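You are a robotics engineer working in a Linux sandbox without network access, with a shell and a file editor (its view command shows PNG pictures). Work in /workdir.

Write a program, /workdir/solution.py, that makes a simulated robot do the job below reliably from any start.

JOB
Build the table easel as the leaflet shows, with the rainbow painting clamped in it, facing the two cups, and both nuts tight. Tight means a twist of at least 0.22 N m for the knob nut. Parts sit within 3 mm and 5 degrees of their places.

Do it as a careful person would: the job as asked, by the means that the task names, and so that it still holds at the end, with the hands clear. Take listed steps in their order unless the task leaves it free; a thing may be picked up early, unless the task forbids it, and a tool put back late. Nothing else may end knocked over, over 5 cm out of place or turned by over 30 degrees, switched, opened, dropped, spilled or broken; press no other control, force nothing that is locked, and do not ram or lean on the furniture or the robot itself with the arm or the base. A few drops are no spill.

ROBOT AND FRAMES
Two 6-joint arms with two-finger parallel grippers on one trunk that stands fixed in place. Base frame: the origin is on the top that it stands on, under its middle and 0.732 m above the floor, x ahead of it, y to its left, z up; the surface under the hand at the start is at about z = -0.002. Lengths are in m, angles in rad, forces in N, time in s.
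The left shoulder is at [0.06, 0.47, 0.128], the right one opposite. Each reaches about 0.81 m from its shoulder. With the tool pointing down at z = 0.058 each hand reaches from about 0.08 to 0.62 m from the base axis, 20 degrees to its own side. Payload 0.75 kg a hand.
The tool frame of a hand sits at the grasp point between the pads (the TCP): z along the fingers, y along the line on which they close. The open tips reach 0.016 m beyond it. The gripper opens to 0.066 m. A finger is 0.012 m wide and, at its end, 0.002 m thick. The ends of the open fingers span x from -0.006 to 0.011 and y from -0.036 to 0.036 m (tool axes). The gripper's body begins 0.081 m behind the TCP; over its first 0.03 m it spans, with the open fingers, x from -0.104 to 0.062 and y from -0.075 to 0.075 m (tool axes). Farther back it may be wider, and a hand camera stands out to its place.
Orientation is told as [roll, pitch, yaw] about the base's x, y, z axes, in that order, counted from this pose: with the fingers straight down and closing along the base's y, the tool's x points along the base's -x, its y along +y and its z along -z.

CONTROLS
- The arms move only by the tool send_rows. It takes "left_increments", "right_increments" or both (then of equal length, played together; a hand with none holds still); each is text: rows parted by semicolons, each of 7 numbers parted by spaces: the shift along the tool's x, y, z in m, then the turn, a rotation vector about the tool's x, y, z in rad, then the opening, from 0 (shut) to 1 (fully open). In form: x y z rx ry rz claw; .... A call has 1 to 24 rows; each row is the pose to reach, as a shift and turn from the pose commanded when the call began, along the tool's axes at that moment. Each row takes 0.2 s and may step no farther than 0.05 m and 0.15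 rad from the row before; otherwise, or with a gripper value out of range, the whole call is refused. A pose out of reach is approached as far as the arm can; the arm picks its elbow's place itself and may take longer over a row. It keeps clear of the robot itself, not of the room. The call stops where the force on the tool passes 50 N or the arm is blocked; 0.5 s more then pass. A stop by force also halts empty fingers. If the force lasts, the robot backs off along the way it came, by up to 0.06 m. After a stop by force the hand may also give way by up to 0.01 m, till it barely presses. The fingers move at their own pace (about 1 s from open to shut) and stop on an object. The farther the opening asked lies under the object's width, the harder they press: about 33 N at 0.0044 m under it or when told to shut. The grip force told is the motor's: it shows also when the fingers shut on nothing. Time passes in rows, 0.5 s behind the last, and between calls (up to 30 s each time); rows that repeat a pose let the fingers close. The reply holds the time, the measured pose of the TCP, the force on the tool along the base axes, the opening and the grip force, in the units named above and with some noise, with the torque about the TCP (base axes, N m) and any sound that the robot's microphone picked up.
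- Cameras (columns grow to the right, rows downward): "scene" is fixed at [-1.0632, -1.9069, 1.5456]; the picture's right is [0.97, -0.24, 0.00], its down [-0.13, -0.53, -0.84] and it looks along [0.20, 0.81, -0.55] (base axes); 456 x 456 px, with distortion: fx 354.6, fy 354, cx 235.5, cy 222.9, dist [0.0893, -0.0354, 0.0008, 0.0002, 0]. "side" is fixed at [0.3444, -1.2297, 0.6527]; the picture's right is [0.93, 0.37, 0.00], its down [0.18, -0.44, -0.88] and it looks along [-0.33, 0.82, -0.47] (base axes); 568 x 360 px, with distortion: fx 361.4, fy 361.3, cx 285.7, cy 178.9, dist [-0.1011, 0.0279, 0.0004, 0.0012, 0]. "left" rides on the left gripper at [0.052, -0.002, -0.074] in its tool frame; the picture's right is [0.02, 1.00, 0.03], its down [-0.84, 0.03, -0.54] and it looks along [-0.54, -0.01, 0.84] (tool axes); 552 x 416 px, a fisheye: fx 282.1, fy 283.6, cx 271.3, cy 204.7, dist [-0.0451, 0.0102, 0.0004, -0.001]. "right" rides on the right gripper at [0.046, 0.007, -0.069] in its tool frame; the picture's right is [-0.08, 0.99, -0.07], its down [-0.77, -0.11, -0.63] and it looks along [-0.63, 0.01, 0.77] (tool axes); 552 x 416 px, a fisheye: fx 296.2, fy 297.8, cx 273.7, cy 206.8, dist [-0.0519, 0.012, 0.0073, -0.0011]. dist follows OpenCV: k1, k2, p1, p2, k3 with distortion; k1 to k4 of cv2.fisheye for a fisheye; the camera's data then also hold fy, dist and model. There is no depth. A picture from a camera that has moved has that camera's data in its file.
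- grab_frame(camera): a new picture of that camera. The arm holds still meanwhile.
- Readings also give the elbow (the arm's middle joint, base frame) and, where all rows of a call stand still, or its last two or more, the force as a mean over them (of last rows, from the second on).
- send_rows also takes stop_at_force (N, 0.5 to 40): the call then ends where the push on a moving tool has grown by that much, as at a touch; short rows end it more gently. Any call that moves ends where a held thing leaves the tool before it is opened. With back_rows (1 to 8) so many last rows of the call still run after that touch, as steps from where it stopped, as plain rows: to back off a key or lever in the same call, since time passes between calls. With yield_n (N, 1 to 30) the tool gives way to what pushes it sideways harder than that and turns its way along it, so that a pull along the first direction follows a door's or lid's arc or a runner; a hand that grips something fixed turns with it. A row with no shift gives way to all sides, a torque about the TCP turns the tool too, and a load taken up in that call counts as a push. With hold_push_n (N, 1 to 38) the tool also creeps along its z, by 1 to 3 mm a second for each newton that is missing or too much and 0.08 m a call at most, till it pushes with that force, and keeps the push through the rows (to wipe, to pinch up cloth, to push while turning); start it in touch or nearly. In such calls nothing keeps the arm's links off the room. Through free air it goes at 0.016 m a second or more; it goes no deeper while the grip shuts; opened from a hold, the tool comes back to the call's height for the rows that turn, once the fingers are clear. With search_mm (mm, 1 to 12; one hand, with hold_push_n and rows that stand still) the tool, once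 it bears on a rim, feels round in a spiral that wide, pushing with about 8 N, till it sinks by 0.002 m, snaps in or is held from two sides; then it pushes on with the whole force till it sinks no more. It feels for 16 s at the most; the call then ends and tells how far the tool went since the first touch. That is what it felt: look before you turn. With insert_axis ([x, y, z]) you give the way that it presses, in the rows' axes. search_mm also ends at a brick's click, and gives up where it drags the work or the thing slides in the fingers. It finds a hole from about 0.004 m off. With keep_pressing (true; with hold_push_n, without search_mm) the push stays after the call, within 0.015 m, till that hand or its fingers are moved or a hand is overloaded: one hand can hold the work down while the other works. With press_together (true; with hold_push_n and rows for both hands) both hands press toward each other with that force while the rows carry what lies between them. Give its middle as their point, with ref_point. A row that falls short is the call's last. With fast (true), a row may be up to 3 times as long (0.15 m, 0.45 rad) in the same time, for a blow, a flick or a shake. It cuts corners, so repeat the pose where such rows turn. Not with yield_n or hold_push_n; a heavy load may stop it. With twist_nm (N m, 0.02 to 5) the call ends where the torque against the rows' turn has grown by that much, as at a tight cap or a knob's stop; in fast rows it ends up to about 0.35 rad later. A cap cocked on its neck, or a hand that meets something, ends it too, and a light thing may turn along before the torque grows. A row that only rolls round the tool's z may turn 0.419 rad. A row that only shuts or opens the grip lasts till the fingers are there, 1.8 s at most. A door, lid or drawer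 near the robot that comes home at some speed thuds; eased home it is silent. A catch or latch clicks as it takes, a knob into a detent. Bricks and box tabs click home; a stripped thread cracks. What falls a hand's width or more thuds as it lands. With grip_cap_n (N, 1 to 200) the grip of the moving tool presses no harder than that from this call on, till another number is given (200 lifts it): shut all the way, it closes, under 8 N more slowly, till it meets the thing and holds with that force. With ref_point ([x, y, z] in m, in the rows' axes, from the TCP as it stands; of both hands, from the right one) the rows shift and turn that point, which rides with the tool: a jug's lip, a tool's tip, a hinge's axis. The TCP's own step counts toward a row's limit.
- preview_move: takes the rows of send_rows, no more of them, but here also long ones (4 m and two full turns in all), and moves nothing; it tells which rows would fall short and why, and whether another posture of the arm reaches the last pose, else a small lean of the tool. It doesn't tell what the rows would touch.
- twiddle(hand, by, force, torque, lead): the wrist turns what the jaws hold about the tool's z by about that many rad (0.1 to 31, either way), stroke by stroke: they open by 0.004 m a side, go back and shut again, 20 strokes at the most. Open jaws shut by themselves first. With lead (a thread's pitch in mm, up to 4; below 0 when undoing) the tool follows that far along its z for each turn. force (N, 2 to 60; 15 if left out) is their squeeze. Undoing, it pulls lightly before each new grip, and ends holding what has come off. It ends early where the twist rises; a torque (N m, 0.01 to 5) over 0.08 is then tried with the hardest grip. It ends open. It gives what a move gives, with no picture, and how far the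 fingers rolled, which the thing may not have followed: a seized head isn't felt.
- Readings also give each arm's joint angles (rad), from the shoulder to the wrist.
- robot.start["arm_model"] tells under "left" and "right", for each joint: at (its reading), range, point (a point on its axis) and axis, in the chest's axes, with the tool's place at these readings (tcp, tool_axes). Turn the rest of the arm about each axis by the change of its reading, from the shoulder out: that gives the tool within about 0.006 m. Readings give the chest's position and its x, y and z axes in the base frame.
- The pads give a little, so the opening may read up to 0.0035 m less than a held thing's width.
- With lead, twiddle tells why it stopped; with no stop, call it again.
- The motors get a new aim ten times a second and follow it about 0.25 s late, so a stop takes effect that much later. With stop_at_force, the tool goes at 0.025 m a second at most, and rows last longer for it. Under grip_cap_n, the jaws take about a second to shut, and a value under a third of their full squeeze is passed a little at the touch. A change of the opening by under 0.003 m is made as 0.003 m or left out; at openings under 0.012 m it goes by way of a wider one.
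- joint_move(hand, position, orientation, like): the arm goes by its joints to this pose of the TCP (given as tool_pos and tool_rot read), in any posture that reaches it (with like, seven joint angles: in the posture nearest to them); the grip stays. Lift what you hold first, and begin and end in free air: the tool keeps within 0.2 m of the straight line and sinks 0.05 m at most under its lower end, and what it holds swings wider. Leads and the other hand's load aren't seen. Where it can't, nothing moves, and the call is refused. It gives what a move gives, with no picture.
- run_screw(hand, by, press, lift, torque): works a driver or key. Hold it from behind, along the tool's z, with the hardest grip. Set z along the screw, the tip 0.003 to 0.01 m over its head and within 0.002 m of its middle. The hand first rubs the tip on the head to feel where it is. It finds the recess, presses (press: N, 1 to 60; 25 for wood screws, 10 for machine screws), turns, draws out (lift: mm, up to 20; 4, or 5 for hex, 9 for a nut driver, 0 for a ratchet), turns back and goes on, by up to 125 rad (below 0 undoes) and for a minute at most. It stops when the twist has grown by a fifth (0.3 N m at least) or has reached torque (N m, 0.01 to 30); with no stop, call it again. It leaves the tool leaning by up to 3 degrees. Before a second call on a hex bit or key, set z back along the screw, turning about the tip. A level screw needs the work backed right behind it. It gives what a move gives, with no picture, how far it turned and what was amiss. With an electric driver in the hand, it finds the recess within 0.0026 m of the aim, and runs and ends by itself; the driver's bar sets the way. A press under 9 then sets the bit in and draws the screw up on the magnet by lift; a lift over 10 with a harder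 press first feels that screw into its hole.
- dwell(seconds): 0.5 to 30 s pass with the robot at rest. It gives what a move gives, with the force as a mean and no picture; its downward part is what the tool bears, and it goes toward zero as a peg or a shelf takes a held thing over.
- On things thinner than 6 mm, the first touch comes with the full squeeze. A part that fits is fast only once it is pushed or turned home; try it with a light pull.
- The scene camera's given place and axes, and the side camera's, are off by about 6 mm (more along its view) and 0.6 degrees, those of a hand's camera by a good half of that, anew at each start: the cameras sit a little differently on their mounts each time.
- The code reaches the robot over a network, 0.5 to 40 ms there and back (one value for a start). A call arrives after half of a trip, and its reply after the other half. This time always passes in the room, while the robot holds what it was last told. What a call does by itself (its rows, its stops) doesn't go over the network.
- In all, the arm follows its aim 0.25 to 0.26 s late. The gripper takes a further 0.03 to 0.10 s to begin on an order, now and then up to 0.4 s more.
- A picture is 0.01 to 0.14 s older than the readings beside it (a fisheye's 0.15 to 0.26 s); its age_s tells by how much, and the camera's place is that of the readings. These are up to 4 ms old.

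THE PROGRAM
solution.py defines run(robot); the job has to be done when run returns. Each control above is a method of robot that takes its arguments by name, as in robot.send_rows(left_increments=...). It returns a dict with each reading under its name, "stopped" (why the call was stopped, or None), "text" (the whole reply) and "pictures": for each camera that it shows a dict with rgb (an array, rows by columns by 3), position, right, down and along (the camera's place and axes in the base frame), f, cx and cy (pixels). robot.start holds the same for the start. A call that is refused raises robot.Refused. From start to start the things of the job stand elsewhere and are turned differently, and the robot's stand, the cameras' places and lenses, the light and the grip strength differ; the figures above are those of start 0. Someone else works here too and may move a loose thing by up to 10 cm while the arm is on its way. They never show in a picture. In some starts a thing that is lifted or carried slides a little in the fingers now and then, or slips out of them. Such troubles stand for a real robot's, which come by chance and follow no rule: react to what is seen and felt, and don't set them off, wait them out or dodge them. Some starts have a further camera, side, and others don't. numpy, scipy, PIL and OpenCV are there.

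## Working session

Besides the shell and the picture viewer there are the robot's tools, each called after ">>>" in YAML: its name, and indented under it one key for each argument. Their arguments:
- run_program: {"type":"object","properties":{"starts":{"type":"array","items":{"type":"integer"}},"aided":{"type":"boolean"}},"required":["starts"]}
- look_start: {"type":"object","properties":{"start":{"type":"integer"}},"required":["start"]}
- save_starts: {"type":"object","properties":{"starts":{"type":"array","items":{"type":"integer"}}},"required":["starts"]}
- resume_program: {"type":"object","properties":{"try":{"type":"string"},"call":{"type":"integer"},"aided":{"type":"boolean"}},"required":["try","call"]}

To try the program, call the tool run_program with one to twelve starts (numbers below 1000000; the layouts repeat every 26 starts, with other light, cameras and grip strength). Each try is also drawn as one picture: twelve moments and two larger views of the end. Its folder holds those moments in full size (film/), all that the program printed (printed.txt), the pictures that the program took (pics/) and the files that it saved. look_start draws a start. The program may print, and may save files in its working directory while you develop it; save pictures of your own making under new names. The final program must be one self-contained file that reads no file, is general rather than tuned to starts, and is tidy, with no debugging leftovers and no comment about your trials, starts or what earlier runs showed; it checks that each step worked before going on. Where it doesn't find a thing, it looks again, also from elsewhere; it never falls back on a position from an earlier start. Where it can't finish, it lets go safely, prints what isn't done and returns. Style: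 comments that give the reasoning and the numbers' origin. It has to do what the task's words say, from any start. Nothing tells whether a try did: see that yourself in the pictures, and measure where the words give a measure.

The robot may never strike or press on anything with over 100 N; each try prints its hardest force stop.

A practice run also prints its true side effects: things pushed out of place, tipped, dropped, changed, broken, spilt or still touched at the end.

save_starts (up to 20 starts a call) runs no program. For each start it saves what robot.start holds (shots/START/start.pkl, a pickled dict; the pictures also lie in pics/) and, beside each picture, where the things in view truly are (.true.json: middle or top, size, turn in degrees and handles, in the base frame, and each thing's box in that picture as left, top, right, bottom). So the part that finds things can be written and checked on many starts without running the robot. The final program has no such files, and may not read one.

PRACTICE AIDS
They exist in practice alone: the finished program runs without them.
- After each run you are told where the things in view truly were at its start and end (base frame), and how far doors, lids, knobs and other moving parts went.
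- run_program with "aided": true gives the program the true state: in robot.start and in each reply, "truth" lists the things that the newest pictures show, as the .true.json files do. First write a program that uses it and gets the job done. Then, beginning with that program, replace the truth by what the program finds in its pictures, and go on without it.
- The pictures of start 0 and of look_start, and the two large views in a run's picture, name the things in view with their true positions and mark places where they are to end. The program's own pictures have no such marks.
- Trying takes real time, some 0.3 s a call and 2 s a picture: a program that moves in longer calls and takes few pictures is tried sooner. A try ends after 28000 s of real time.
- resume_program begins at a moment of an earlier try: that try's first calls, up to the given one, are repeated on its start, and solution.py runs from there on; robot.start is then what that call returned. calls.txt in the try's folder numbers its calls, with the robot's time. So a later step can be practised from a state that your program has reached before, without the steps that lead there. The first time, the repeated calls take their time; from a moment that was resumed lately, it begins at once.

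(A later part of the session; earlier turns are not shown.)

```bash
cd /workdir && ls && wc -l src/*
```

```text
__pycache__
exp
pics
runs
shots
solution.py
src
src_bak1
src_bak2
src_bak3
start0
tmp
tools
   134 src/a_geom.py
    83 src/b_kin.py
   141 src/c_solids.py
    65 src/d_parts.py
   208 src/e_belief.py
   332 src/f_vision.py
   211 src/g_find.py
   203 src/h_arm.py
   130 src/i_space.py
   314 src/j_plan.py
   180 src/k_look.py
   338 src/l_hand.py
   316 src/m_job.py
  2655 total
```

```bash
cd /workdir && cat src/m_job.py
```

```text
# ----------------------------------------------------------------------------
# The job
# ----------------------------------------------------------------------------

FOOTPRINT = Shape([box(100, (-112, 70), (0, BEAM_TOP))], step=12 * MM)
# Where the beam should stand for both hands to reach every seat (m ahead of the robot), going by the
# grasp planner: with the cups toward the robot, and with the cups away from it.
STANDS = ((-90 * DEG, 0.22, 0.29), (90 * DEG, 0.19, 0.26))
STROKE = 5.4       # rad: the range of the hand's roll, less a margin


def place_of(T):
    return np.r_[T[:2, 3], heading(T[:3, 0])]


class Job(Fitter):

    def __init__(self, robot):
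        super().__init__(robot)
        self.steps = leaflet_steps(self.base)
        self.seats = [seat for seats in self.steps.values() for seat in seats]
        self.plan = [("find the parts", self.survey), ("bring the base within reach", self.place_base),
                     ("stand the painting up", self.raise_painting)]
        for name in self.steps:
            self.plan.append((f"fit the {name}" + "s" * (name in PAIRS), partial(self.complete, name)))
        self.plan += [("check the finished easel", self.last_check), ("clear the hands", self.stand_clear)]

    def misplacement(self, places):
        """0 for the best place (x, y, yaw) of the base, 1 at the edge of those that will do."""
        x, y, yaw = np.moveaxis(places, -1, 0)
        off = np.min([np.linalg.norm([(2 * x - near - far) / (far - near), y / 0.05, wrap(yaw - facing) / (20 * DEG)], axis=0)
                      for facing, near, far in STANDS], 0)
        # A hand has to point straight down from 35 mm over its nut, which with a large kit takes all its reach.
        kin, post = self.arms[0].kin, POSTS[1] * MM * self.belief.size
        rise = self.steps["nut"][0].ideal[2, 3] + 35 * MM + kin.hand - apply(self.belief.stand.T, kin.shoulder)[2]
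        out = np.hypot(x + post * abs(np.cos(yaw)) - kin.shoulder[0], abs(y) - post * abs(np.sin(yaw)) + kin.shoulder[1])
        return np.maximum(off, 1.4 + (np.hypot(out, rise) - kin.upper - kin.fore) / (20 * MM))

    def base_route(self):
        """Poses through which to slide the base to a good place, past the boards and as few parts as can be."""
        chart, size = self.ground.chart, self.belief.size
        points = np.dstack([chart.grid, np.zeros(chart.grid.shape[:2])])
        loose = [part for part in self.parts[1:] if part.known and not part.seat]
        layers = [self.ground.gaps(self.ground.clutter, self.belief.fixed)]
        layers += [part.body.distance(points + part.body.middle * Z) for part in loose]
        rim = FOOTPRINT.points[FOOTPRINT.points[:, 2] == 0] @ [size, size * 1j, 0]
        now = place_of(self.base.T)

        def along(routes):
            corners = np.concatenate([np.tile(now, (len(routes), 1, 1)), routes.reshape(-1, 3, 3)], 1)
            return np.concatenate([np.linspace(corners[:, i], corners[:, i + 1], 7, axis=1) for i in range(3)], 1)

        def cost(routes):
            places = along(routes)
            swept = (places[..., :2] @ [1, 1j])[..., None] + rim * np.exp(1j * places[..., 2:])
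            cells = np.stack([swept.real, swept.imag], -1)
            gaps = np.array([chart.read(layer, cells).min(2) for layer in layers])
            lack = np.maximum(np.minimum(gaps[:, :, :1] - 2 * MM, 12 * MM) - gaps, 0).max(2)
            length = abs(np.diff(swept, axis=1)).max(2).sum(1)
            off = self.misplacement(places[:, -1])
            return lack[0] / MM + (lack[1:] > 0).sum(0) + 2 * off ** 2 + off ** 6 + 3 * length, lack

        facing, near, far = self.random.choice(STANDS, 3000).T
        ends = np.c_[self.random.uniform(near, far), 0 * near, now[2] + wrap(facing - now[2])]
        ends += self.random.normal(0, [0.005, 0.03, 0.2], ends.shape)
        shares = np.sort(np.c_[self.random.uniform(size=(len(ends), 3, 2)), np.ones((len(ends), 3, 1))]).transpose(0, 2, 1)
        routes = (now + shares * (ends - now)[:, None]).reshape(-1, 9)
        route = seek(lambda routes: cost(routes)[0], routes, [0.04, 0.04, 0.2] * 2 + [0.015, 0.015, 0.1], self.random)
        LOG("route", now, route, cost(route[None])[0], cost(route[None])[1].ravel() * 1e3)
        return ([shift(x, y) @ turn(yaw * Z) for x, y, yaw in along(route[None])[0]],
                [part for part, lack in zip(loose, cost(route[None])[1][1:, 0]) if lack > 0])

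    def place_base(self):
        """The tops of the uprights are within both hands' reach only with the base near the robot and square to it."""
        for _ in range(12):
            if self.base.missed:
                self.inspect(self.base)
            off = self.misplacement(place_of(self.base.T))
            if off < 1.1:
                return
            route, in_the_way = self.base_route()
            if off < min(self.misplacement(place_of(route[-1])) + 0.25, 1.6):
                return      # the boards leave no better place
            if in_the_way:
                self.inspect(in_the_way[0])
                handling = self.handling(in_the_way[0])
                spot, costs = handling.stopover(self.random, handling.on_table(handling.part.T) + handling.holding,
                                                keep_out=[Body(FOOTPRINT, T, 1.3 * self.belief.size) for T in route[::2]])
                self.set_down(self.pick_up(handling, costs), spot)
            else:
                self.slide_base(route)
        raise Trouble("the base can't be brought within reach")

    def slide_base(self, route):
        """Slide the base by a side rail, as far along the route as one grasp allows."""
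        handling = self.handling(self.base)
        costs = np.maximum.accumulate(handling.at(route, [0 * Z]) + handling.slant(route) + handling.holding)
        last = max(np.isfinite(costs.min((1, 2))).sum() - 1, 1)
        arm, grasp = handling.best(costs[last])
        self.take(self.base, arm, grasp)
        hold = inv(route[0]) @ arm.T
        arm.follow(arm.postures(np.array(route[:last + 1]) @ hold)[0], 0.25)
        self.base.kind.rests[0].put(self.base, route[last], 6, 4)
        self.let_go(arm)
        self.inspect(self.base)

    def raise_painting(self):
        """If the painting has toppled, both hands have to get at it, and later the uprights would be in their way."""
        painting = next(part for part in self.parts if part.name == "painting")
        if painting.needs_both_hands or painting.tumbled or not painting.known:
            self.search(painting)
        if painting.needs_both_hands:
            self.put_aside(self.fetch(self.steps["painting"])[0])

    def look_at(self, seat, eyes):
        """Measure a fitted part: at home if it is to be seen there, else along the way in. Tells whether it was seen."""
        part, last = seat.part, max(seat.offset()[0], 0)
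        points = Body(part.shape, seat.before(last / 2), self.belief.size).world(part.shape.sparse)
        end_on = [points.mean(0) - seat.way] * 3      # from there it wouldn't show how far in the part is
        picture = self.view(points, 0.09 + part.shape.radius + last / 2, elevation=(3, 65), unlike=eyes[-2:] + end_on)
        if not picture:
            raise Trouble(f"no hand finds a place to look at the {part.name} from")
        eyes.append(picture.eye)
        self.review(picture, but=[part])
        before, best = self.belief.save(), (0.5, None)
        for back in [seat.thread, last, *np.linspace(0, seat.depth, 3 + int(seat.depth / (12 * MM)))]:
            seat.expect(back)
            quality = self.track(picture, part) or 0
            if quality > best[0]:
                best = quality + 0.08, self.belief.save()
            self.belief.restore(before)
            if quality > 0.65:
                break
        self.belief.restore(best[1] or before)
        LOG("look_at", part.name, round(best[0] - 0.08, 2), np.array(seat.offset()) * [1e3, 1e3, 1 / DEG], TRUE(seat))
        return best[1] is not None

    def check(self, seat):
        """Make sure that a part sits within the 3 mm and 5 degrees allowed, less what the measurement may err."""
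        part, eyes, sightings = seat.part, [], 0
        for look in range(4):
            if self.look_at(seat, eyes):
                sightings += 1
                short, across, turned = seat.offset()
                if part.name == "peg" and short > (1 + 0.5 * look) * MM:
                    self.press(seat)
                elif short < seat.thread + 2.4 * MM and across < 2.6 * MM and turned < 4.5 * DEG or part.name == "peg":
                    seat.checked = True
                    return
            if look == 1:
                self.inspect(self.base)
                self.unsettle()
        later = [other for other in self.seats[self.seats.index(seat):] if other.part and other.kind is not seat.kind]
        if later or seat.strokes:
            raise Trouble(f"the {part.name} is built in, but isn't in its place")
        if sightings > 1:
            return self.refit(seat)
        part.fall()
        part.seat = seat.part = None
        raise Trouble(f"the {part.name} isn't in its place")

    def refit(self, seat):
        """Take a part that sits askew or short of home, draw it out and put it in again."""
        part, handling = seat.part, self.handling(seat.part)
        arm, grasp = handling.best(handling.at([part.T], [0 * Z])[0] + handling.in_seat(seat)[0] + handling.holding)
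        self.take(part, arm, grasp)
        arm.glide(seat.before(0) @ inv(part.value), -seat.way, seat.depth + 10 * MM, 8 * MM, push=8 * MM)
        if seat.offset()[0] < seat.depth:
            raise Trouble(f"the {part.name} doesn't come out")
        part.seat = seat.part = None
        self.unsettle()
        self.insert(arm, seat)

    def hold_base(self, arm):
        handling = self.handling(self.base)
        handling.holding[self.arms.index(arm.other)] = np.inf
        self.pinch(self.base, *handling.best(handling.at([self.base.T], [0 * Z])[0] + handling.holding))
        self.unsettle()

    def tighten(self, seat):
        """Turn a nut by some strokes. The first six run it down, in a grip too light to harm the thread.

        Then the other hand holds the base, or the easel would turn along, and they go on in twos, firmly.
        """
        def tool(up):
            # At this height the tips hold the nut all the way down and still clear the head rail by 5 mm.
            T = pose(TOOL_DOWN, seat.before(14 * MM + up)[:3, 3])
            return T @ turn((-STROKE / 2 - arm.postures(T)[0][5]) * Z)

        arm, firmly = min(self.arms, key=lambda arm: norm(seat.T[:3, 3] - arm.kin.shoulder)), seat.strokes >= 6
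        if seat.strokes > 24:
            raise Trouble("the nut doesn't get tight")
        (self.hold_base if firmly else self.park)(arm.other)
        arm.grip(56 * MM)
        self.go(arm, arm.postures(tool(STANDOFF))[0])
        for _ in range(2 if firmly else 6 - seat.strokes):
            self.review(arm.picture())
            arm.release = arm.opening
            arm.settle(tool(0), -Z, [PAD], 1 * MM)
            seat.strokes += 1
            if firmly:
                over = self.pull_tight(arm)
                seat.thread, seat.checked = seat.thread * (not over), not over
            else:
                arm.shut(6)
                over = arm.roll(STROKE, twist_nm=0.15)["stopped"]
                seat.strokes = 6 if over else seat.strokes
            LOG("stroke", seat.strokes, round(arm.q[5], 2), round(arm.width * 1e3, 1), gap(seat.T, arm.T)[:3] * 1e3, TRUE(seat))
            arm.wish = arm.posture
            arm.grip(arm.release)
            arm.straight(moved(arm.T, 15 * MM * Z))
            arm.release = None
            seat.expect(max(seat.thread - seat.strokes * STROKE / (2 * math.pi) * PITCH * MM, 0))
            self.unsettle()
            arm.regain_aim()
            if not seat.thread:
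                break
            arm.follow([arm.postures(tool(STANDOFF))[0]], 1.1)
            if over:
                break
        if firmly:
            self.let_go(arm.other)

    def pull_tight(self, arm):
        """One firm stroke, step by step. Tells whether the nut got tight in it.

        The hand's roll tells the twist, less what the joint's own friction shows when it turns empty.
        """
        def twist(angle):
            return arm.roll(angle)[arm.side + "_torque"][2]

        friction, twists = np.mean([twist(0.05) for _ in range(4)]), np.zeros(1)
        arm.shut()
        # Once the nut is down the twist grows by 0.6 N m a rad. It is read to 0.025: three times over 0.3 is no chance.
        while arm.wish[5] < STROKE / 2 - 0.1 and arm.width > 22 * MM:
            twists = np.append(twists, twist(0.3 if twists[-1] < 0.1 else 0.07) - friction)
            LOG("  pull", round(friction, 2), twists[-1:], round(arm.width * 1e3, 1), level=2)
            if sum(twists[-5:] > 0.3) > 2 or twists[-1] > 0.45:
                return True
        return False

    def complete(self, name):
        """Do one step of the leaflet, or what is left of it."""
        seats = self.steps[name]
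        for _ in range(40):
            unchecked = [seat for seat in self.seats if seat.part and not seat.checked]
            empty = [seat for seat in self.seats[:self.seats.index(seats[-1]) + 1] if not seat.part]
            slack = [seat for seat in seats if seat.thread]
            if self.base.missed:
                self.inspect(self.base)
            elif unchecked:
                self.check(unchecked[-1])
            elif empty or slack:
                MARK(name)
                if empty:
                    self.insert(*self.fetch([seat for seat in empty if seat.kind is empty[0].kind]))
                else:
                    self.tighten(slack[0])
                # The pegs sit loosely, and walk outward whenever the frame is handled.
                for seat in self.steps["peg"]:
                    seat.checked &= name in ("peg", "cup")
            else:
                return
        raise Trouble(f"the {name} doesn't stay in its place")

    def last_check(self):
        for seat in self.steps["peg"]:
            self.press(seat)
        for seat in self.seats:
            seat.checked = False
        self.complete("cup")

    def stand_clear(self):
        for arm in self.arms:
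            self.park(arm)

    def free_hands(self):
        """After a setback: leave a part that has gone in where it is, and set any other one down."""
        for arm in self.arms:
            part = arm.load
            if part is self.base:
                part.kind.rests[0].put(part, shift(*part.T[:2, 3]) @ turn(heading(part.T[:3, 0]) * Z), 6, 4)
            elif part and part.seat:
                self.leave(arm)
            elif part:
                arm.shut()
                self.put_aside(arm)
            if arm.release is not None:
                self.let_go(arm)

    def work(self):
        """Go through the plan. A step that fails is taken up again where it stands, eight times at the most."""
        while self.plan and self.setbacks < 8:
            name, step = self.plan[0]
            try:
                self.free_hands()
                MARK(name)
                step()
                self.plan, self.setbacks = self.plan[1:], 0
            except Trouble as trouble:
                print(f"Setback ({name}): {trouble}.")
                LOG("TROUBLE", trouble)
                self.setbacks += 1
                self.base.missed = True      # it may have been moved, and everything else goes by it


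def run(robot):
    job = Job(robot)
    job.work()
    undone = [name for name, _ in job.plan[:-1]]
    if job.plan:
        job.plan, job.setbacks = job.plan[-1:], 0
        job.work()
    print("Not done: " + ", ".join(undone) + "." if undone else "The easel is built and both nuts are tight.")
```

```bash
cd /workdir && cat src/l_hand.py
```

```text
# ----------------------------------------------------------------------------
# Taking, setting down and fitting parts
# ----------------------------------------------------------------------------

IN_HAND = ((0.7, 0.7), (5, 8), (8, 30))      # mm and degrees by which a held part may have slid
FLIPS = {"painting": 0, "clamp bar": 6 * MM}      # turned over about this height, they have nearly the same outline
HANG = 7 * MM      # how far over the table the painting hangs when it is stood up
Push = namedtuple("Push", "cost arm hold point face balls radii")


def touches(point, headings, leans, rolls):
    """Poses of the tool with the shut tips at a point, and the hand leaning by so many degrees toward each heading."""
    return np.array([pose(rot((a + math.pi / 2) * Z) @ rot(lean * DEG * X) @ TOOL_DOWN, point) @ roll @ shift(*-TIP)
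                     for a in headings for lean in leans for roll in ring(rolls)])


class Fitter(Bench):
    setbacks = 0       # how often the step in hand has failed

    def handling(self, part, *custom):
        """After a setback the costs are shaken up, so that the same thing isn't tried again and again."""
        handling = Handling(part, self.arms, self.ground, *custom)
        handling.holding += self.random.uniform(0, 0.5 * min(self.setbacks, 4), handling.holding.shape)
        return handling

    def reach(self, arm, part, hold, opening, out, beyond=0.0, push=4 * MM):
        """Bring the tool to a pose on a part, looking twice more on the way in. Tells how far short it stopped."""
        if arm.other.release is None:
            self.park(arm.other)
        arm.grip(opening)
        self.go(arm, arm.postures(moved(part.T @ hold, STANDOFF * out))[0])
        for _ in range(2):
            picture = arm.picture()
            self.review(picture, but=[part])
            quality = self.track(picture, part, AT_REST[:1 if part.seat else 2])
            if quality is not None and quality < 0.4 and not part.seat:
                raise Trouble(f"the {part.name} is no longer where it was")
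            start = moved(part.T @ hold, STANDOFF * out)
            if max(arm.miss(start, [PAD], out)) > 2 * MM:
                arm.settle(start, -out, [PAD], 1 * MM)
        arm.release = opening
        return STANDOFF - arm.glide(start, -out, STANDOFF + beyond, 8 * MM, push)

    def pinch(self, part, arm, grasp):
        size = self.belief.size
        hold = part.kind.grasps(size)[grasp]
        LOG("take", arm.side, part.name, part.kind.pads[grasp][:3, 3] * 1e3, hold[:3, 2], hold[:3, 0])
        if self.reach(arm, part, hold, part.kind.openings(size)[grasp], withdrawal(part.T @ hold)) < 3 * MM:
            arm.shut()
        LOG("gone", gap(part.T @ hold, arm.T) * 1e3, "width", round(arm.width * 1e3, 1))
        # The pads give by up to 3.5 mm.
        if not -4.5 * MM < arm.width - part.kind.widths[grasp] * size < 1 * MM:
            raise Trouble(f"the fingers didn't close on the {part.name}")

    def take(self, part, arm, grasp):
        """Pinch a part and count it as the hand's load. Closing centres it between the pads and squares it to them."""
        self.pinch(part, arm, grasp)
        pad = scaled(part.kind.pads[grasp], self.belief.size)
        actual = pad @ small(gap(np.eye(4), inv(part.T @ pad) @ arm.T @ shift(*PAD)) * [1, 0, 1, 0, 1, 0])
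        part.put(arm.T @ shift(*PAD) @ inv(actual), spread((1.5, 0.3, 1.5), (1.5, 2, 1), actual), arm)
        arm.load = part

    def pick_up(self, handling, costs):
        """Lift a part off the table by the cheapest grasp. Tells the arm."""
        arm, grasp = handling.best(costs)
        try:
            self.take(handling.part, arm, grasp)
        except Trouble:
            handling.part.tumbled = True      # it may lie otherwise than it seemed
            raise
        arm.straight(moved(arm.T, 1.5 * STANDOFF * Z))
        self.check_hold(arm)
        return arm

    def check_hold(self, arm, picture=None):
        picture = picture or arm.picture()
        self.review(picture, but=[arm.load])
        return self.track(picture, arm.load, IN_HAND)

    def let_go(self, arm):
        """Open the hand and draw it back."""
        opening, arm.load, arm.release = arm.release, None, None
        arm.wish = arm.posture      # take the push off first, or the hand would spring forward
        arm.grip(opening)
        arm.straight(moved(arm.T, STANDOFF * withdrawal(arm.T)), 0.2)

    def set_down(self, arm, T):
        part = arm.load
        self.go(arm, arm.postures(moved(T, 1.5 * STANDOFF * Z) @ inv(part.value))[0])
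        self.check_hold(arm)
        start = moved(T, 10 * MM * Z) @ inv(part.value)
        arm.settle(start, -Z, [PAD], 2 * MM)
        arm.glide(start, -Z, 11 * MM, 4 * MM, push=3 * MM)
        Rest(part.shape, T[2, :3]).put(part, T, 3, 3)
        self.let_go(arm)

    def put_aside(self, arm):
        """Set down what the hand holds, however it holds it."""
        self.park(arm.other)
        handling = self.handling(arm.load, arm.load.kind.alike @ inv(arm.load.value), arm.release)
        handling.holding[self.arms.index(arm.other)] = np.inf
        spot, costs = handling.stopover(self.random)
        self.set_down(handling.best(costs)[0], spot)

    def ways_out(self, part):
        """Slides that give a part more room and easier reach (0.35 m from a shoulder), best first: the ends of two legs."""
        def outside(cells):
            return (sides[:, :2] @ cells.T + sides[:, 2:]).max(0)

        body, ground, slides = part.body, self.ground, Chart([], (-0.25,) * 2, (0.25,) * 2, 5 * MM)
        sides = ConvexHull(body.world(part.shape.corners)[:, :2]).equations
        spared = ground.gaps(ground.clutter + 15 * MM, self.belief.fixed) - 15 * MM      # rather nudge the kit than the leaflet
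        away = outside(ground.chart.grid.reshape(-1, 2)).reshape(spared.shape)
        spared[away < 10 * MM] = 1      # its own shadow shows as clutter
        taken = ground.chart.grid[(ground.gaps(spared, self.belief.bodies(but=[part])) <= 0) & (away < 0.3)]
        gaps = np.array([[outside(taken - by).min(initial=0.03) for by in row] for row in slides.grid])
        bend, end = self.random.normal(0, 0.05, (50000, 2)), self.random.uniform(-0.22, 0.22, (50000, 2))
        gaps = slides.read(gaps, np.r_[np.linspace(0, bend, 15), np.linspace(bend, end, 25)])
        # How far something reaches into the part's track, 1 being its middle. Up to 0.6, it is only nudged aside.
        into = gaps / outside(body.middle[None, :2])
        nudge, shove = [np.maximum(into.max(0) - np.maximum(into[0], least), 0) for least in (-0.1, 0.6)]
        out = cdist(body.middle[:2] + end, [arm.kin.shoulder[:2] for arm in self.arms])
        out = out.max(1) if part.needs_both_hands else out.min(1)
        length = np.hypot(*bend.T) + np.hypot(*(end - bend).T)
        order = np.argsort(0.15 * nudge + shove - 2 * gaps[-1] + abs(out - 0.35) + 0.3 * length + (np.hypot(*end.T) < 40 * MM))
        while len(order):
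            yield np.c_[[bend[order[0]], end[order[0]]], [0, 0]]
            order = order[np.hypot(*(end[order] - end[order[0]]).T) > 25 * MM]

    def drag(self, part):
        """Slide a part that no hand can take where it lies, under the shut fingertips."""
        body, ways = part.body, list(self.ways_out(part))[:40]
        level = Rest(part.shape, np.sign(part.T[2, 1]) * Y)
        flat = [level.at(body.middle[:2] + legs[1, :2], heading(part.T[:3, :3] @ level.R[0]), self.belief.size) for legs in ways]
        legs = next((legs for legs, T in zip(ways, flat) if not part.needs_both_hands or len(self.ways_to_raise(part, T)) > 20), ways[0])
        plumb = body.middle * [1, 1, 0] + np.outer(np.arange(0, 0.2, 0.5 * MM), Z)
        top = plumb[body.distance(plumb) < 0][-1]
        tools = inv(part.T) @ touches(top + 8 * MM * Z, np.arange(12) * math.pi / 6, (10, 28, 42, 52), 4)
        handling = self.handling(part, tools)
        costs = handling.at([moved(part.T, by) for by in (0 * Z, *legs)], [0 * Z]).max(0) + handling.slant([part.T])[0]
        arm, k = handling.best(costs + handling.holding)
        LOG("drag", arm.side, part.name, legs.ravel() * 1e3, (part.T @ tools[k])[:3, 2])
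        self.reach(arm, part, tools[k], 0.0, Z, 14 * MM)
        part.put(moved(part.T, legs[-1]), spread(6, 10))
        part.tumbled = True
        for T in [moved(arm.sent, by) for by in legs]:
            arm.straight(T, 0.2)
        self.let_go(arm)

    def ways_to_push(self, part, poses, face, point):
        """The cheapest ways to keep the shut tips on a point of a part's face while it goes through these poses."""
        T, askew = poses[0], np.array([-42, -28, -12, 12, 28, 42]) * DEG      # askew, only a corner of the tips touches
        path = np.array([apply(T, point + (4 * MM + STANDOFF) * face)] + [apply(stage, point + 4 * MM * face) for stage in poses[::2]])
        tools = touches(path[1], heading(T[:3, :3] @ face) + askew, (37, 41, 45, 49), 4)
        tools = np.array([shift(*by) @ tools for by in path - path[1]])
        first, last = self.handling(part, inv(T) @ tools[1]), self.handling(part, inv(poses[-1]) @ tools[-1])
        costs = first.at([moved(T, by) for by in path - path[1]], [0 * Z]).max(0) + first.holding + last.holding
        costs += np.repeat(askew ** 2, 16) + abs(tools[1, :, 2, 0])      # with their edge level, they touch where they are aimed
        costs += (self.ground.chart.read(self.ground.clutter, path[:2]) < 5 * MM).mean()
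        return [Push(costs[a, k], arm, first.grasps[k], point, face, *arm.balls(arm.postures(tools[:, k])[0], 0))
                for a, arm in enumerate(self.arms) for k in np.argsort(costs[a])[:12] if np.isfinite(costs[a, k])]

    def ways_to_raise(self, part, T):
        """The ways to tip a painting that lies at T onto an edge, best first: its poses, and the two hands' pushes."""
        half, up = PAINTING.high * self.belief.size, np.sign(T[2, 1]) * Y
        ways = []
        for end in (X, -X, Z, -Z) if T[2, :3] @ up > math.cos(8 * DEG) else ():
            pivot, side = shift(*-half * (end + up)), np.cross(end, up)
            poses = np.array([moved(T @ pivot @ turn(t * math.pi / 2 * side) @ inv(pivot), t * HANG * Z) for t in np.linspace(0, 1, 13)])
            sides = [self.ways_to_push(part, poses, face, half * (face + end) - 14 * MM * end) for face in (side, -side)]
            ways += [(poses, one, two) for one, two in itertools.product(*sides) if one.arm is not two.arm
                     and min((cdist(a, b) - one.radii[:, None] - two.radii).min() for a, b in zip(one.balls, two.balls)) > 8 * MM]
        return sorted(ways, key=lambda way: way[1].cost + way[2].cost)

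    def stand_up(self, part, poses, *pushes):
        """Stand a lying painting on an edge. It is wider than a hand opens, so both lift it between their shut tips.

        Held near one end, it swings down. As the squeeze fades it comes to hang plumb, and then slides to the table.
        """
        def squeeze(stages, forces):
            rows = {}
            for _, arm, _, point, face, *_ in pushes:
                path = [moved(arm.sent, apply(T, point + 2.5 * MM * face) - apply(arm.sent, TIP)) for T in stages]
                rows.update(arm.pressing(path, -np.outer(forces, part.T[:3, :3] @ face)))
            arm.call("send_rows", **rows)
            LOG("  tip", *[(gap(push.arm.sent, push.arm.T)[:3] * 1e3).round() for push in pushes], TR('paint'))

        poses = inv(part.T) @ poses
        for push in pushes:
            LOG("stand up", push.arm.side, push.face, (part.T @ push.hold)[:3, 2:].T.ravel())
            self.reach(push.arm, part, push.hold, 0.0, part.T[:3, :3] @ push.face, 2 * MM)
        lying, *rising, hanging = part.T @ poses
        part.put(moved(hanging, -HANG * Z), spread(6, 6))
        part.tumbled = True
        squeeze([lying] * 4 + rising + [hanging], [1.5, 3] + [4] * (len(rising) + 3))      # N: some times its weight
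        for _ in range(2):
            for arm in self.arms:      # make up for the arms' sag
                arm.trim = arm.trim + arm.postures(moved(arm.T, 0.8 * gap(arm.T, arm.sent)[2] * Z))[0] - arm.posture
            squeeze([hanging] * 2, [4] * 2)
        squeeze([hanging] * 24, np.linspace(4, -4, 24))
        for arm in self.arms:
            self.let_go(arm)

    def fetch(self, seats):
        """Take up the part, with the grasp, that suits one of these seats best. Tells the arm and the seat."""
        kind = seats[0].kind
        loose = [part for part in self.parts if part.kind is kind and not part.seat]
        if not any(part.known for part in loose):
            self.search(loose[0])
        # Of two alike parts, the one farther in goes first, and to the seat that is farther from the other one.
        known = sorted((part for part in loose if part.known), key=lambda part: abs(part.T[1, 3]))
        part = known[self.setbacks // 2 % len(known)]
        seat = max(seats, key=lambda seat: sum(norm(gap(seat.T, other.T)[:3]) for other in known if other is not part))
        for _ in range(6):
            self.inspect(part)
            handling = self.handling(part)
            here = handling.on_table(part.T) + handling.holding
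            finish = handling.in_seat(seat).min(0)
            spot, by_table = handling.stopover(self.random, here, finish)
            LOG("fetch", part.name, "direct", (here + finish).min(), "by table", by_table.min(), "here", here.min(), "finish", finish.min())
            if (here + finish).min() < by_table.min():
                return self.pick_up(handling, here + finish), seat
            if np.isfinite(by_table.min()) or not np.isfinite(finish.min()):
                self.set_down(self.pick_up(handling, by_table), spot)
            elif part.needs_both_hands and (ways := self.ways_to_raise(part, part.T)):
                self.stand_up(part, *ways[0])
            else:
                self.drag(part)
        raise Trouble(f"no grasp of the {part.name} suits its place")

    def doubt(self, part, seat):
        """How unsure it is, across the way in, where a held part's guides are against what they are to meet."""
        across, doubts = np.eye(3) - np.outer(seat.way, seat.way), []
        for point, host in zip(seat.guides(seat.before(seat.depth)), [host.part for host in seat.hosts] or [self.base]):
            A = across @ twists(shift(*-point))[:3] @ (part.jacobian() - host.jacobian())
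            doubts.append(math.sqrt(np.trace(A @ self.belief.cov @ A.T)))
        return max(doubts)

    def watch(self, arm, seat, eyes):
        """Have the other hand look at the held part and its seat together: then the arms' errors drop out."""
        mouth = seat.guides(seat.before(seat.depth))
        points = (mouth[:, None] + 14 * MM * np.vstack([np.eye(3), -np.eye(3)])).reshape(-1, 3)
        picture = self.view(points, 0.11 + norm(mouth[-1] - mouth[0]) / 3, elevation=(5, 70), unlike=eyes[-2:]) or arm.picture()
        eyes.append(picture.eye)
        self.check_hold(arm, picture)

    def carry(self, arm, seat):
        """Bring the held part before its seat, in that one of its alike poses which suits the arm best."""
        part, space = arm.load, Space(arm, self.ground, but=[arm.load], other_arm=False)
        stages = np.array([seat.before(back) for back in np.linspace(0, seat.depth + STANDOFF, 6)])
        postures, margin = arm.postures(stages[:, None] @ part.kind.alike @ inv(part.value))
        # The balls that stand for the hand are up to 2 mm stouter than it is.
        gaps = np.min([space.clearance(stage, arm.release, reaching_in=True) for stage in postures], 0) + 2 * MM
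        costs = strain(margin.min(0) + 0.03) + np.where(gaps > 0, 2 * MM / (abs(gaps) + 0.2 * MM), np.inf)
        if not np.isfinite(costs.min()):
            raise Trouble(f"as it is held now, the {part.name} can't be put in")
        part.relabel(inv(part.kind.alike[costs.argmin()]))
        self.go(arm, postures[-1, costs.argmin()])

    def check_face(self, arm):
        """Some parts show only from the front which way up they are. So the other hand has a look from there."""
        part = arm.load
        flip = shift(z=2 * FLIPS[part.name] * self.belief.size) @ turn(math.pi * Y)
        picture = self.close_up(part, (-5, 20), side=-part.T[:3, 1]) or self.close_up(part, (20, 50), side=-part.T[:3, 1])
        if not picture:
            raise Trouble(f"no hand finds a place to look at the {part.name}'s front from")
        quality = self.track(picture, part, IN_HAND) or 0
        part.relabel(flip)
        flipped = self.track(picture, part, IN_HAND) or 0
        LOG("face", part.name, round(quality, 2), round(flipped, 2), unit(part.body.local(picture.eye)))
        if flipped > quality + 0.05:
            raise Trouble(f"the {part.name} is upside down")
        part.relabel(flip)

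    def insert(self, arm, seat):
        """Put the held part into its seat. Where it meets an edge on the way, back off and look again."""
        def tool(back, aside=0.0):
            return moved(seat.before(back), aside * self.base.T[:3, 1]) @ inv(part.value)

        self.carry(arm, seat)
        part, eyes, run_up = arm.load, [], 5 * MM
        if part.name in FLIPS:
            self.check_face(arm)
        for _ in range(6):
            self.check_hold(arm)
            for look in range(5):
                guides = seat.guides(part.value)
                across, along = arm.miss(tool(seat.depth + run_up), guides, seat.way)
                LOG("insert miss", round(across * 1e3, 1), round(along * 1e3, 1), "doubt", round(self.doubt(part, seat) * 1e3, 2))
                if self.base.missed:
                    self.inspect(self.base)
                    across = np.inf
                if across > 15 * MM:
                    self.park(arm.other)
                    self.carry(arm, seat)
                    guides = seat.guides(part.value)
                if across > 0.7 * MM or along > 3 * MM:
                    arm.settle(tool(seat.depth + run_up), seat.way, guides, (0.5 if look else 1.5) * MM)
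                if look and across < 3 * MM and self.doubt(part, seat) < (0.4 + 0.15 * look) * MM:
                    break
                self.watch(arm, seat, eyes)
            for end, aside in seat.narrows * self.belief.size:
                gone = arm.glide(tool(seat.depth, aside), seat.way, end, 3 * MM, push=6 * MM)
                LOG("entered", round(gone * 1e3, 1), "of", round(end * 1e3, 1))
                if gone < end - 1 * MM:
                    break
            else:
                part.seat, seat.part, seat.checked = seat, part, False
                arm.glide(tool(0, aside / 2), seat.way, 1 * MM, 8 * MM)
                LOG("short", np.array(seat.offset()) * 1e3)
                return self.leave(arm)
            LOG("blocked at", gap(seat.before(seat.depth), part.T) * 1e3, DEV['reply'][arm.side + '_contact_force'], arm.other.picture() and '')
            arm.straight(tool(seat.depth + run_up), 0.1)
            self.unsettle()
        raise Trouble(f"the {part.name} doesn't go in")

    def leave(self, arm):
        """Let go of a part that has gone in."""
        arm.load.seat.expect(max(arm.load.seat.offset()[0], 0))
        self.unsettle()
        self.let_go(arm)

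    def press(self, seat):
        """Push a peg home with the shut fingertips."""
        end = PEG.low[2] * self.belief.size * Z
        tools = np.array([pose(rot(a * Z) @ rot(lean * DEG * X), end - 3 * MM * Z) @ roll @ shift(*-TIP)
                          for a in np.arange(16) * math.pi / 8 for lean in (20, 35, 50) for roll in ring(2)])
        handling = self.handling(seat.part, tools)
        arm, k = handling.best(handling.at([seat.part.T], [-STANDOFF * seat.way])[0] + handling.holding)
        LOG("press", arm.side, tools[k][:3, 2])
        # The tips start 3 mm off the peg, and go on to 2.5 mm beyond where it should end, as the upright yields.
        self.reach(arm, seat.part, tools[k], 0.0, -seat.way, seat.offset()[0] + 5.5 * MM, push=7 * MM)
        arm.straight(moved(arm.T, -6 * MM * seat.way), 0.1)
        self.let_go(arm)
        seat.expect(0)
        self.unsettle()
```

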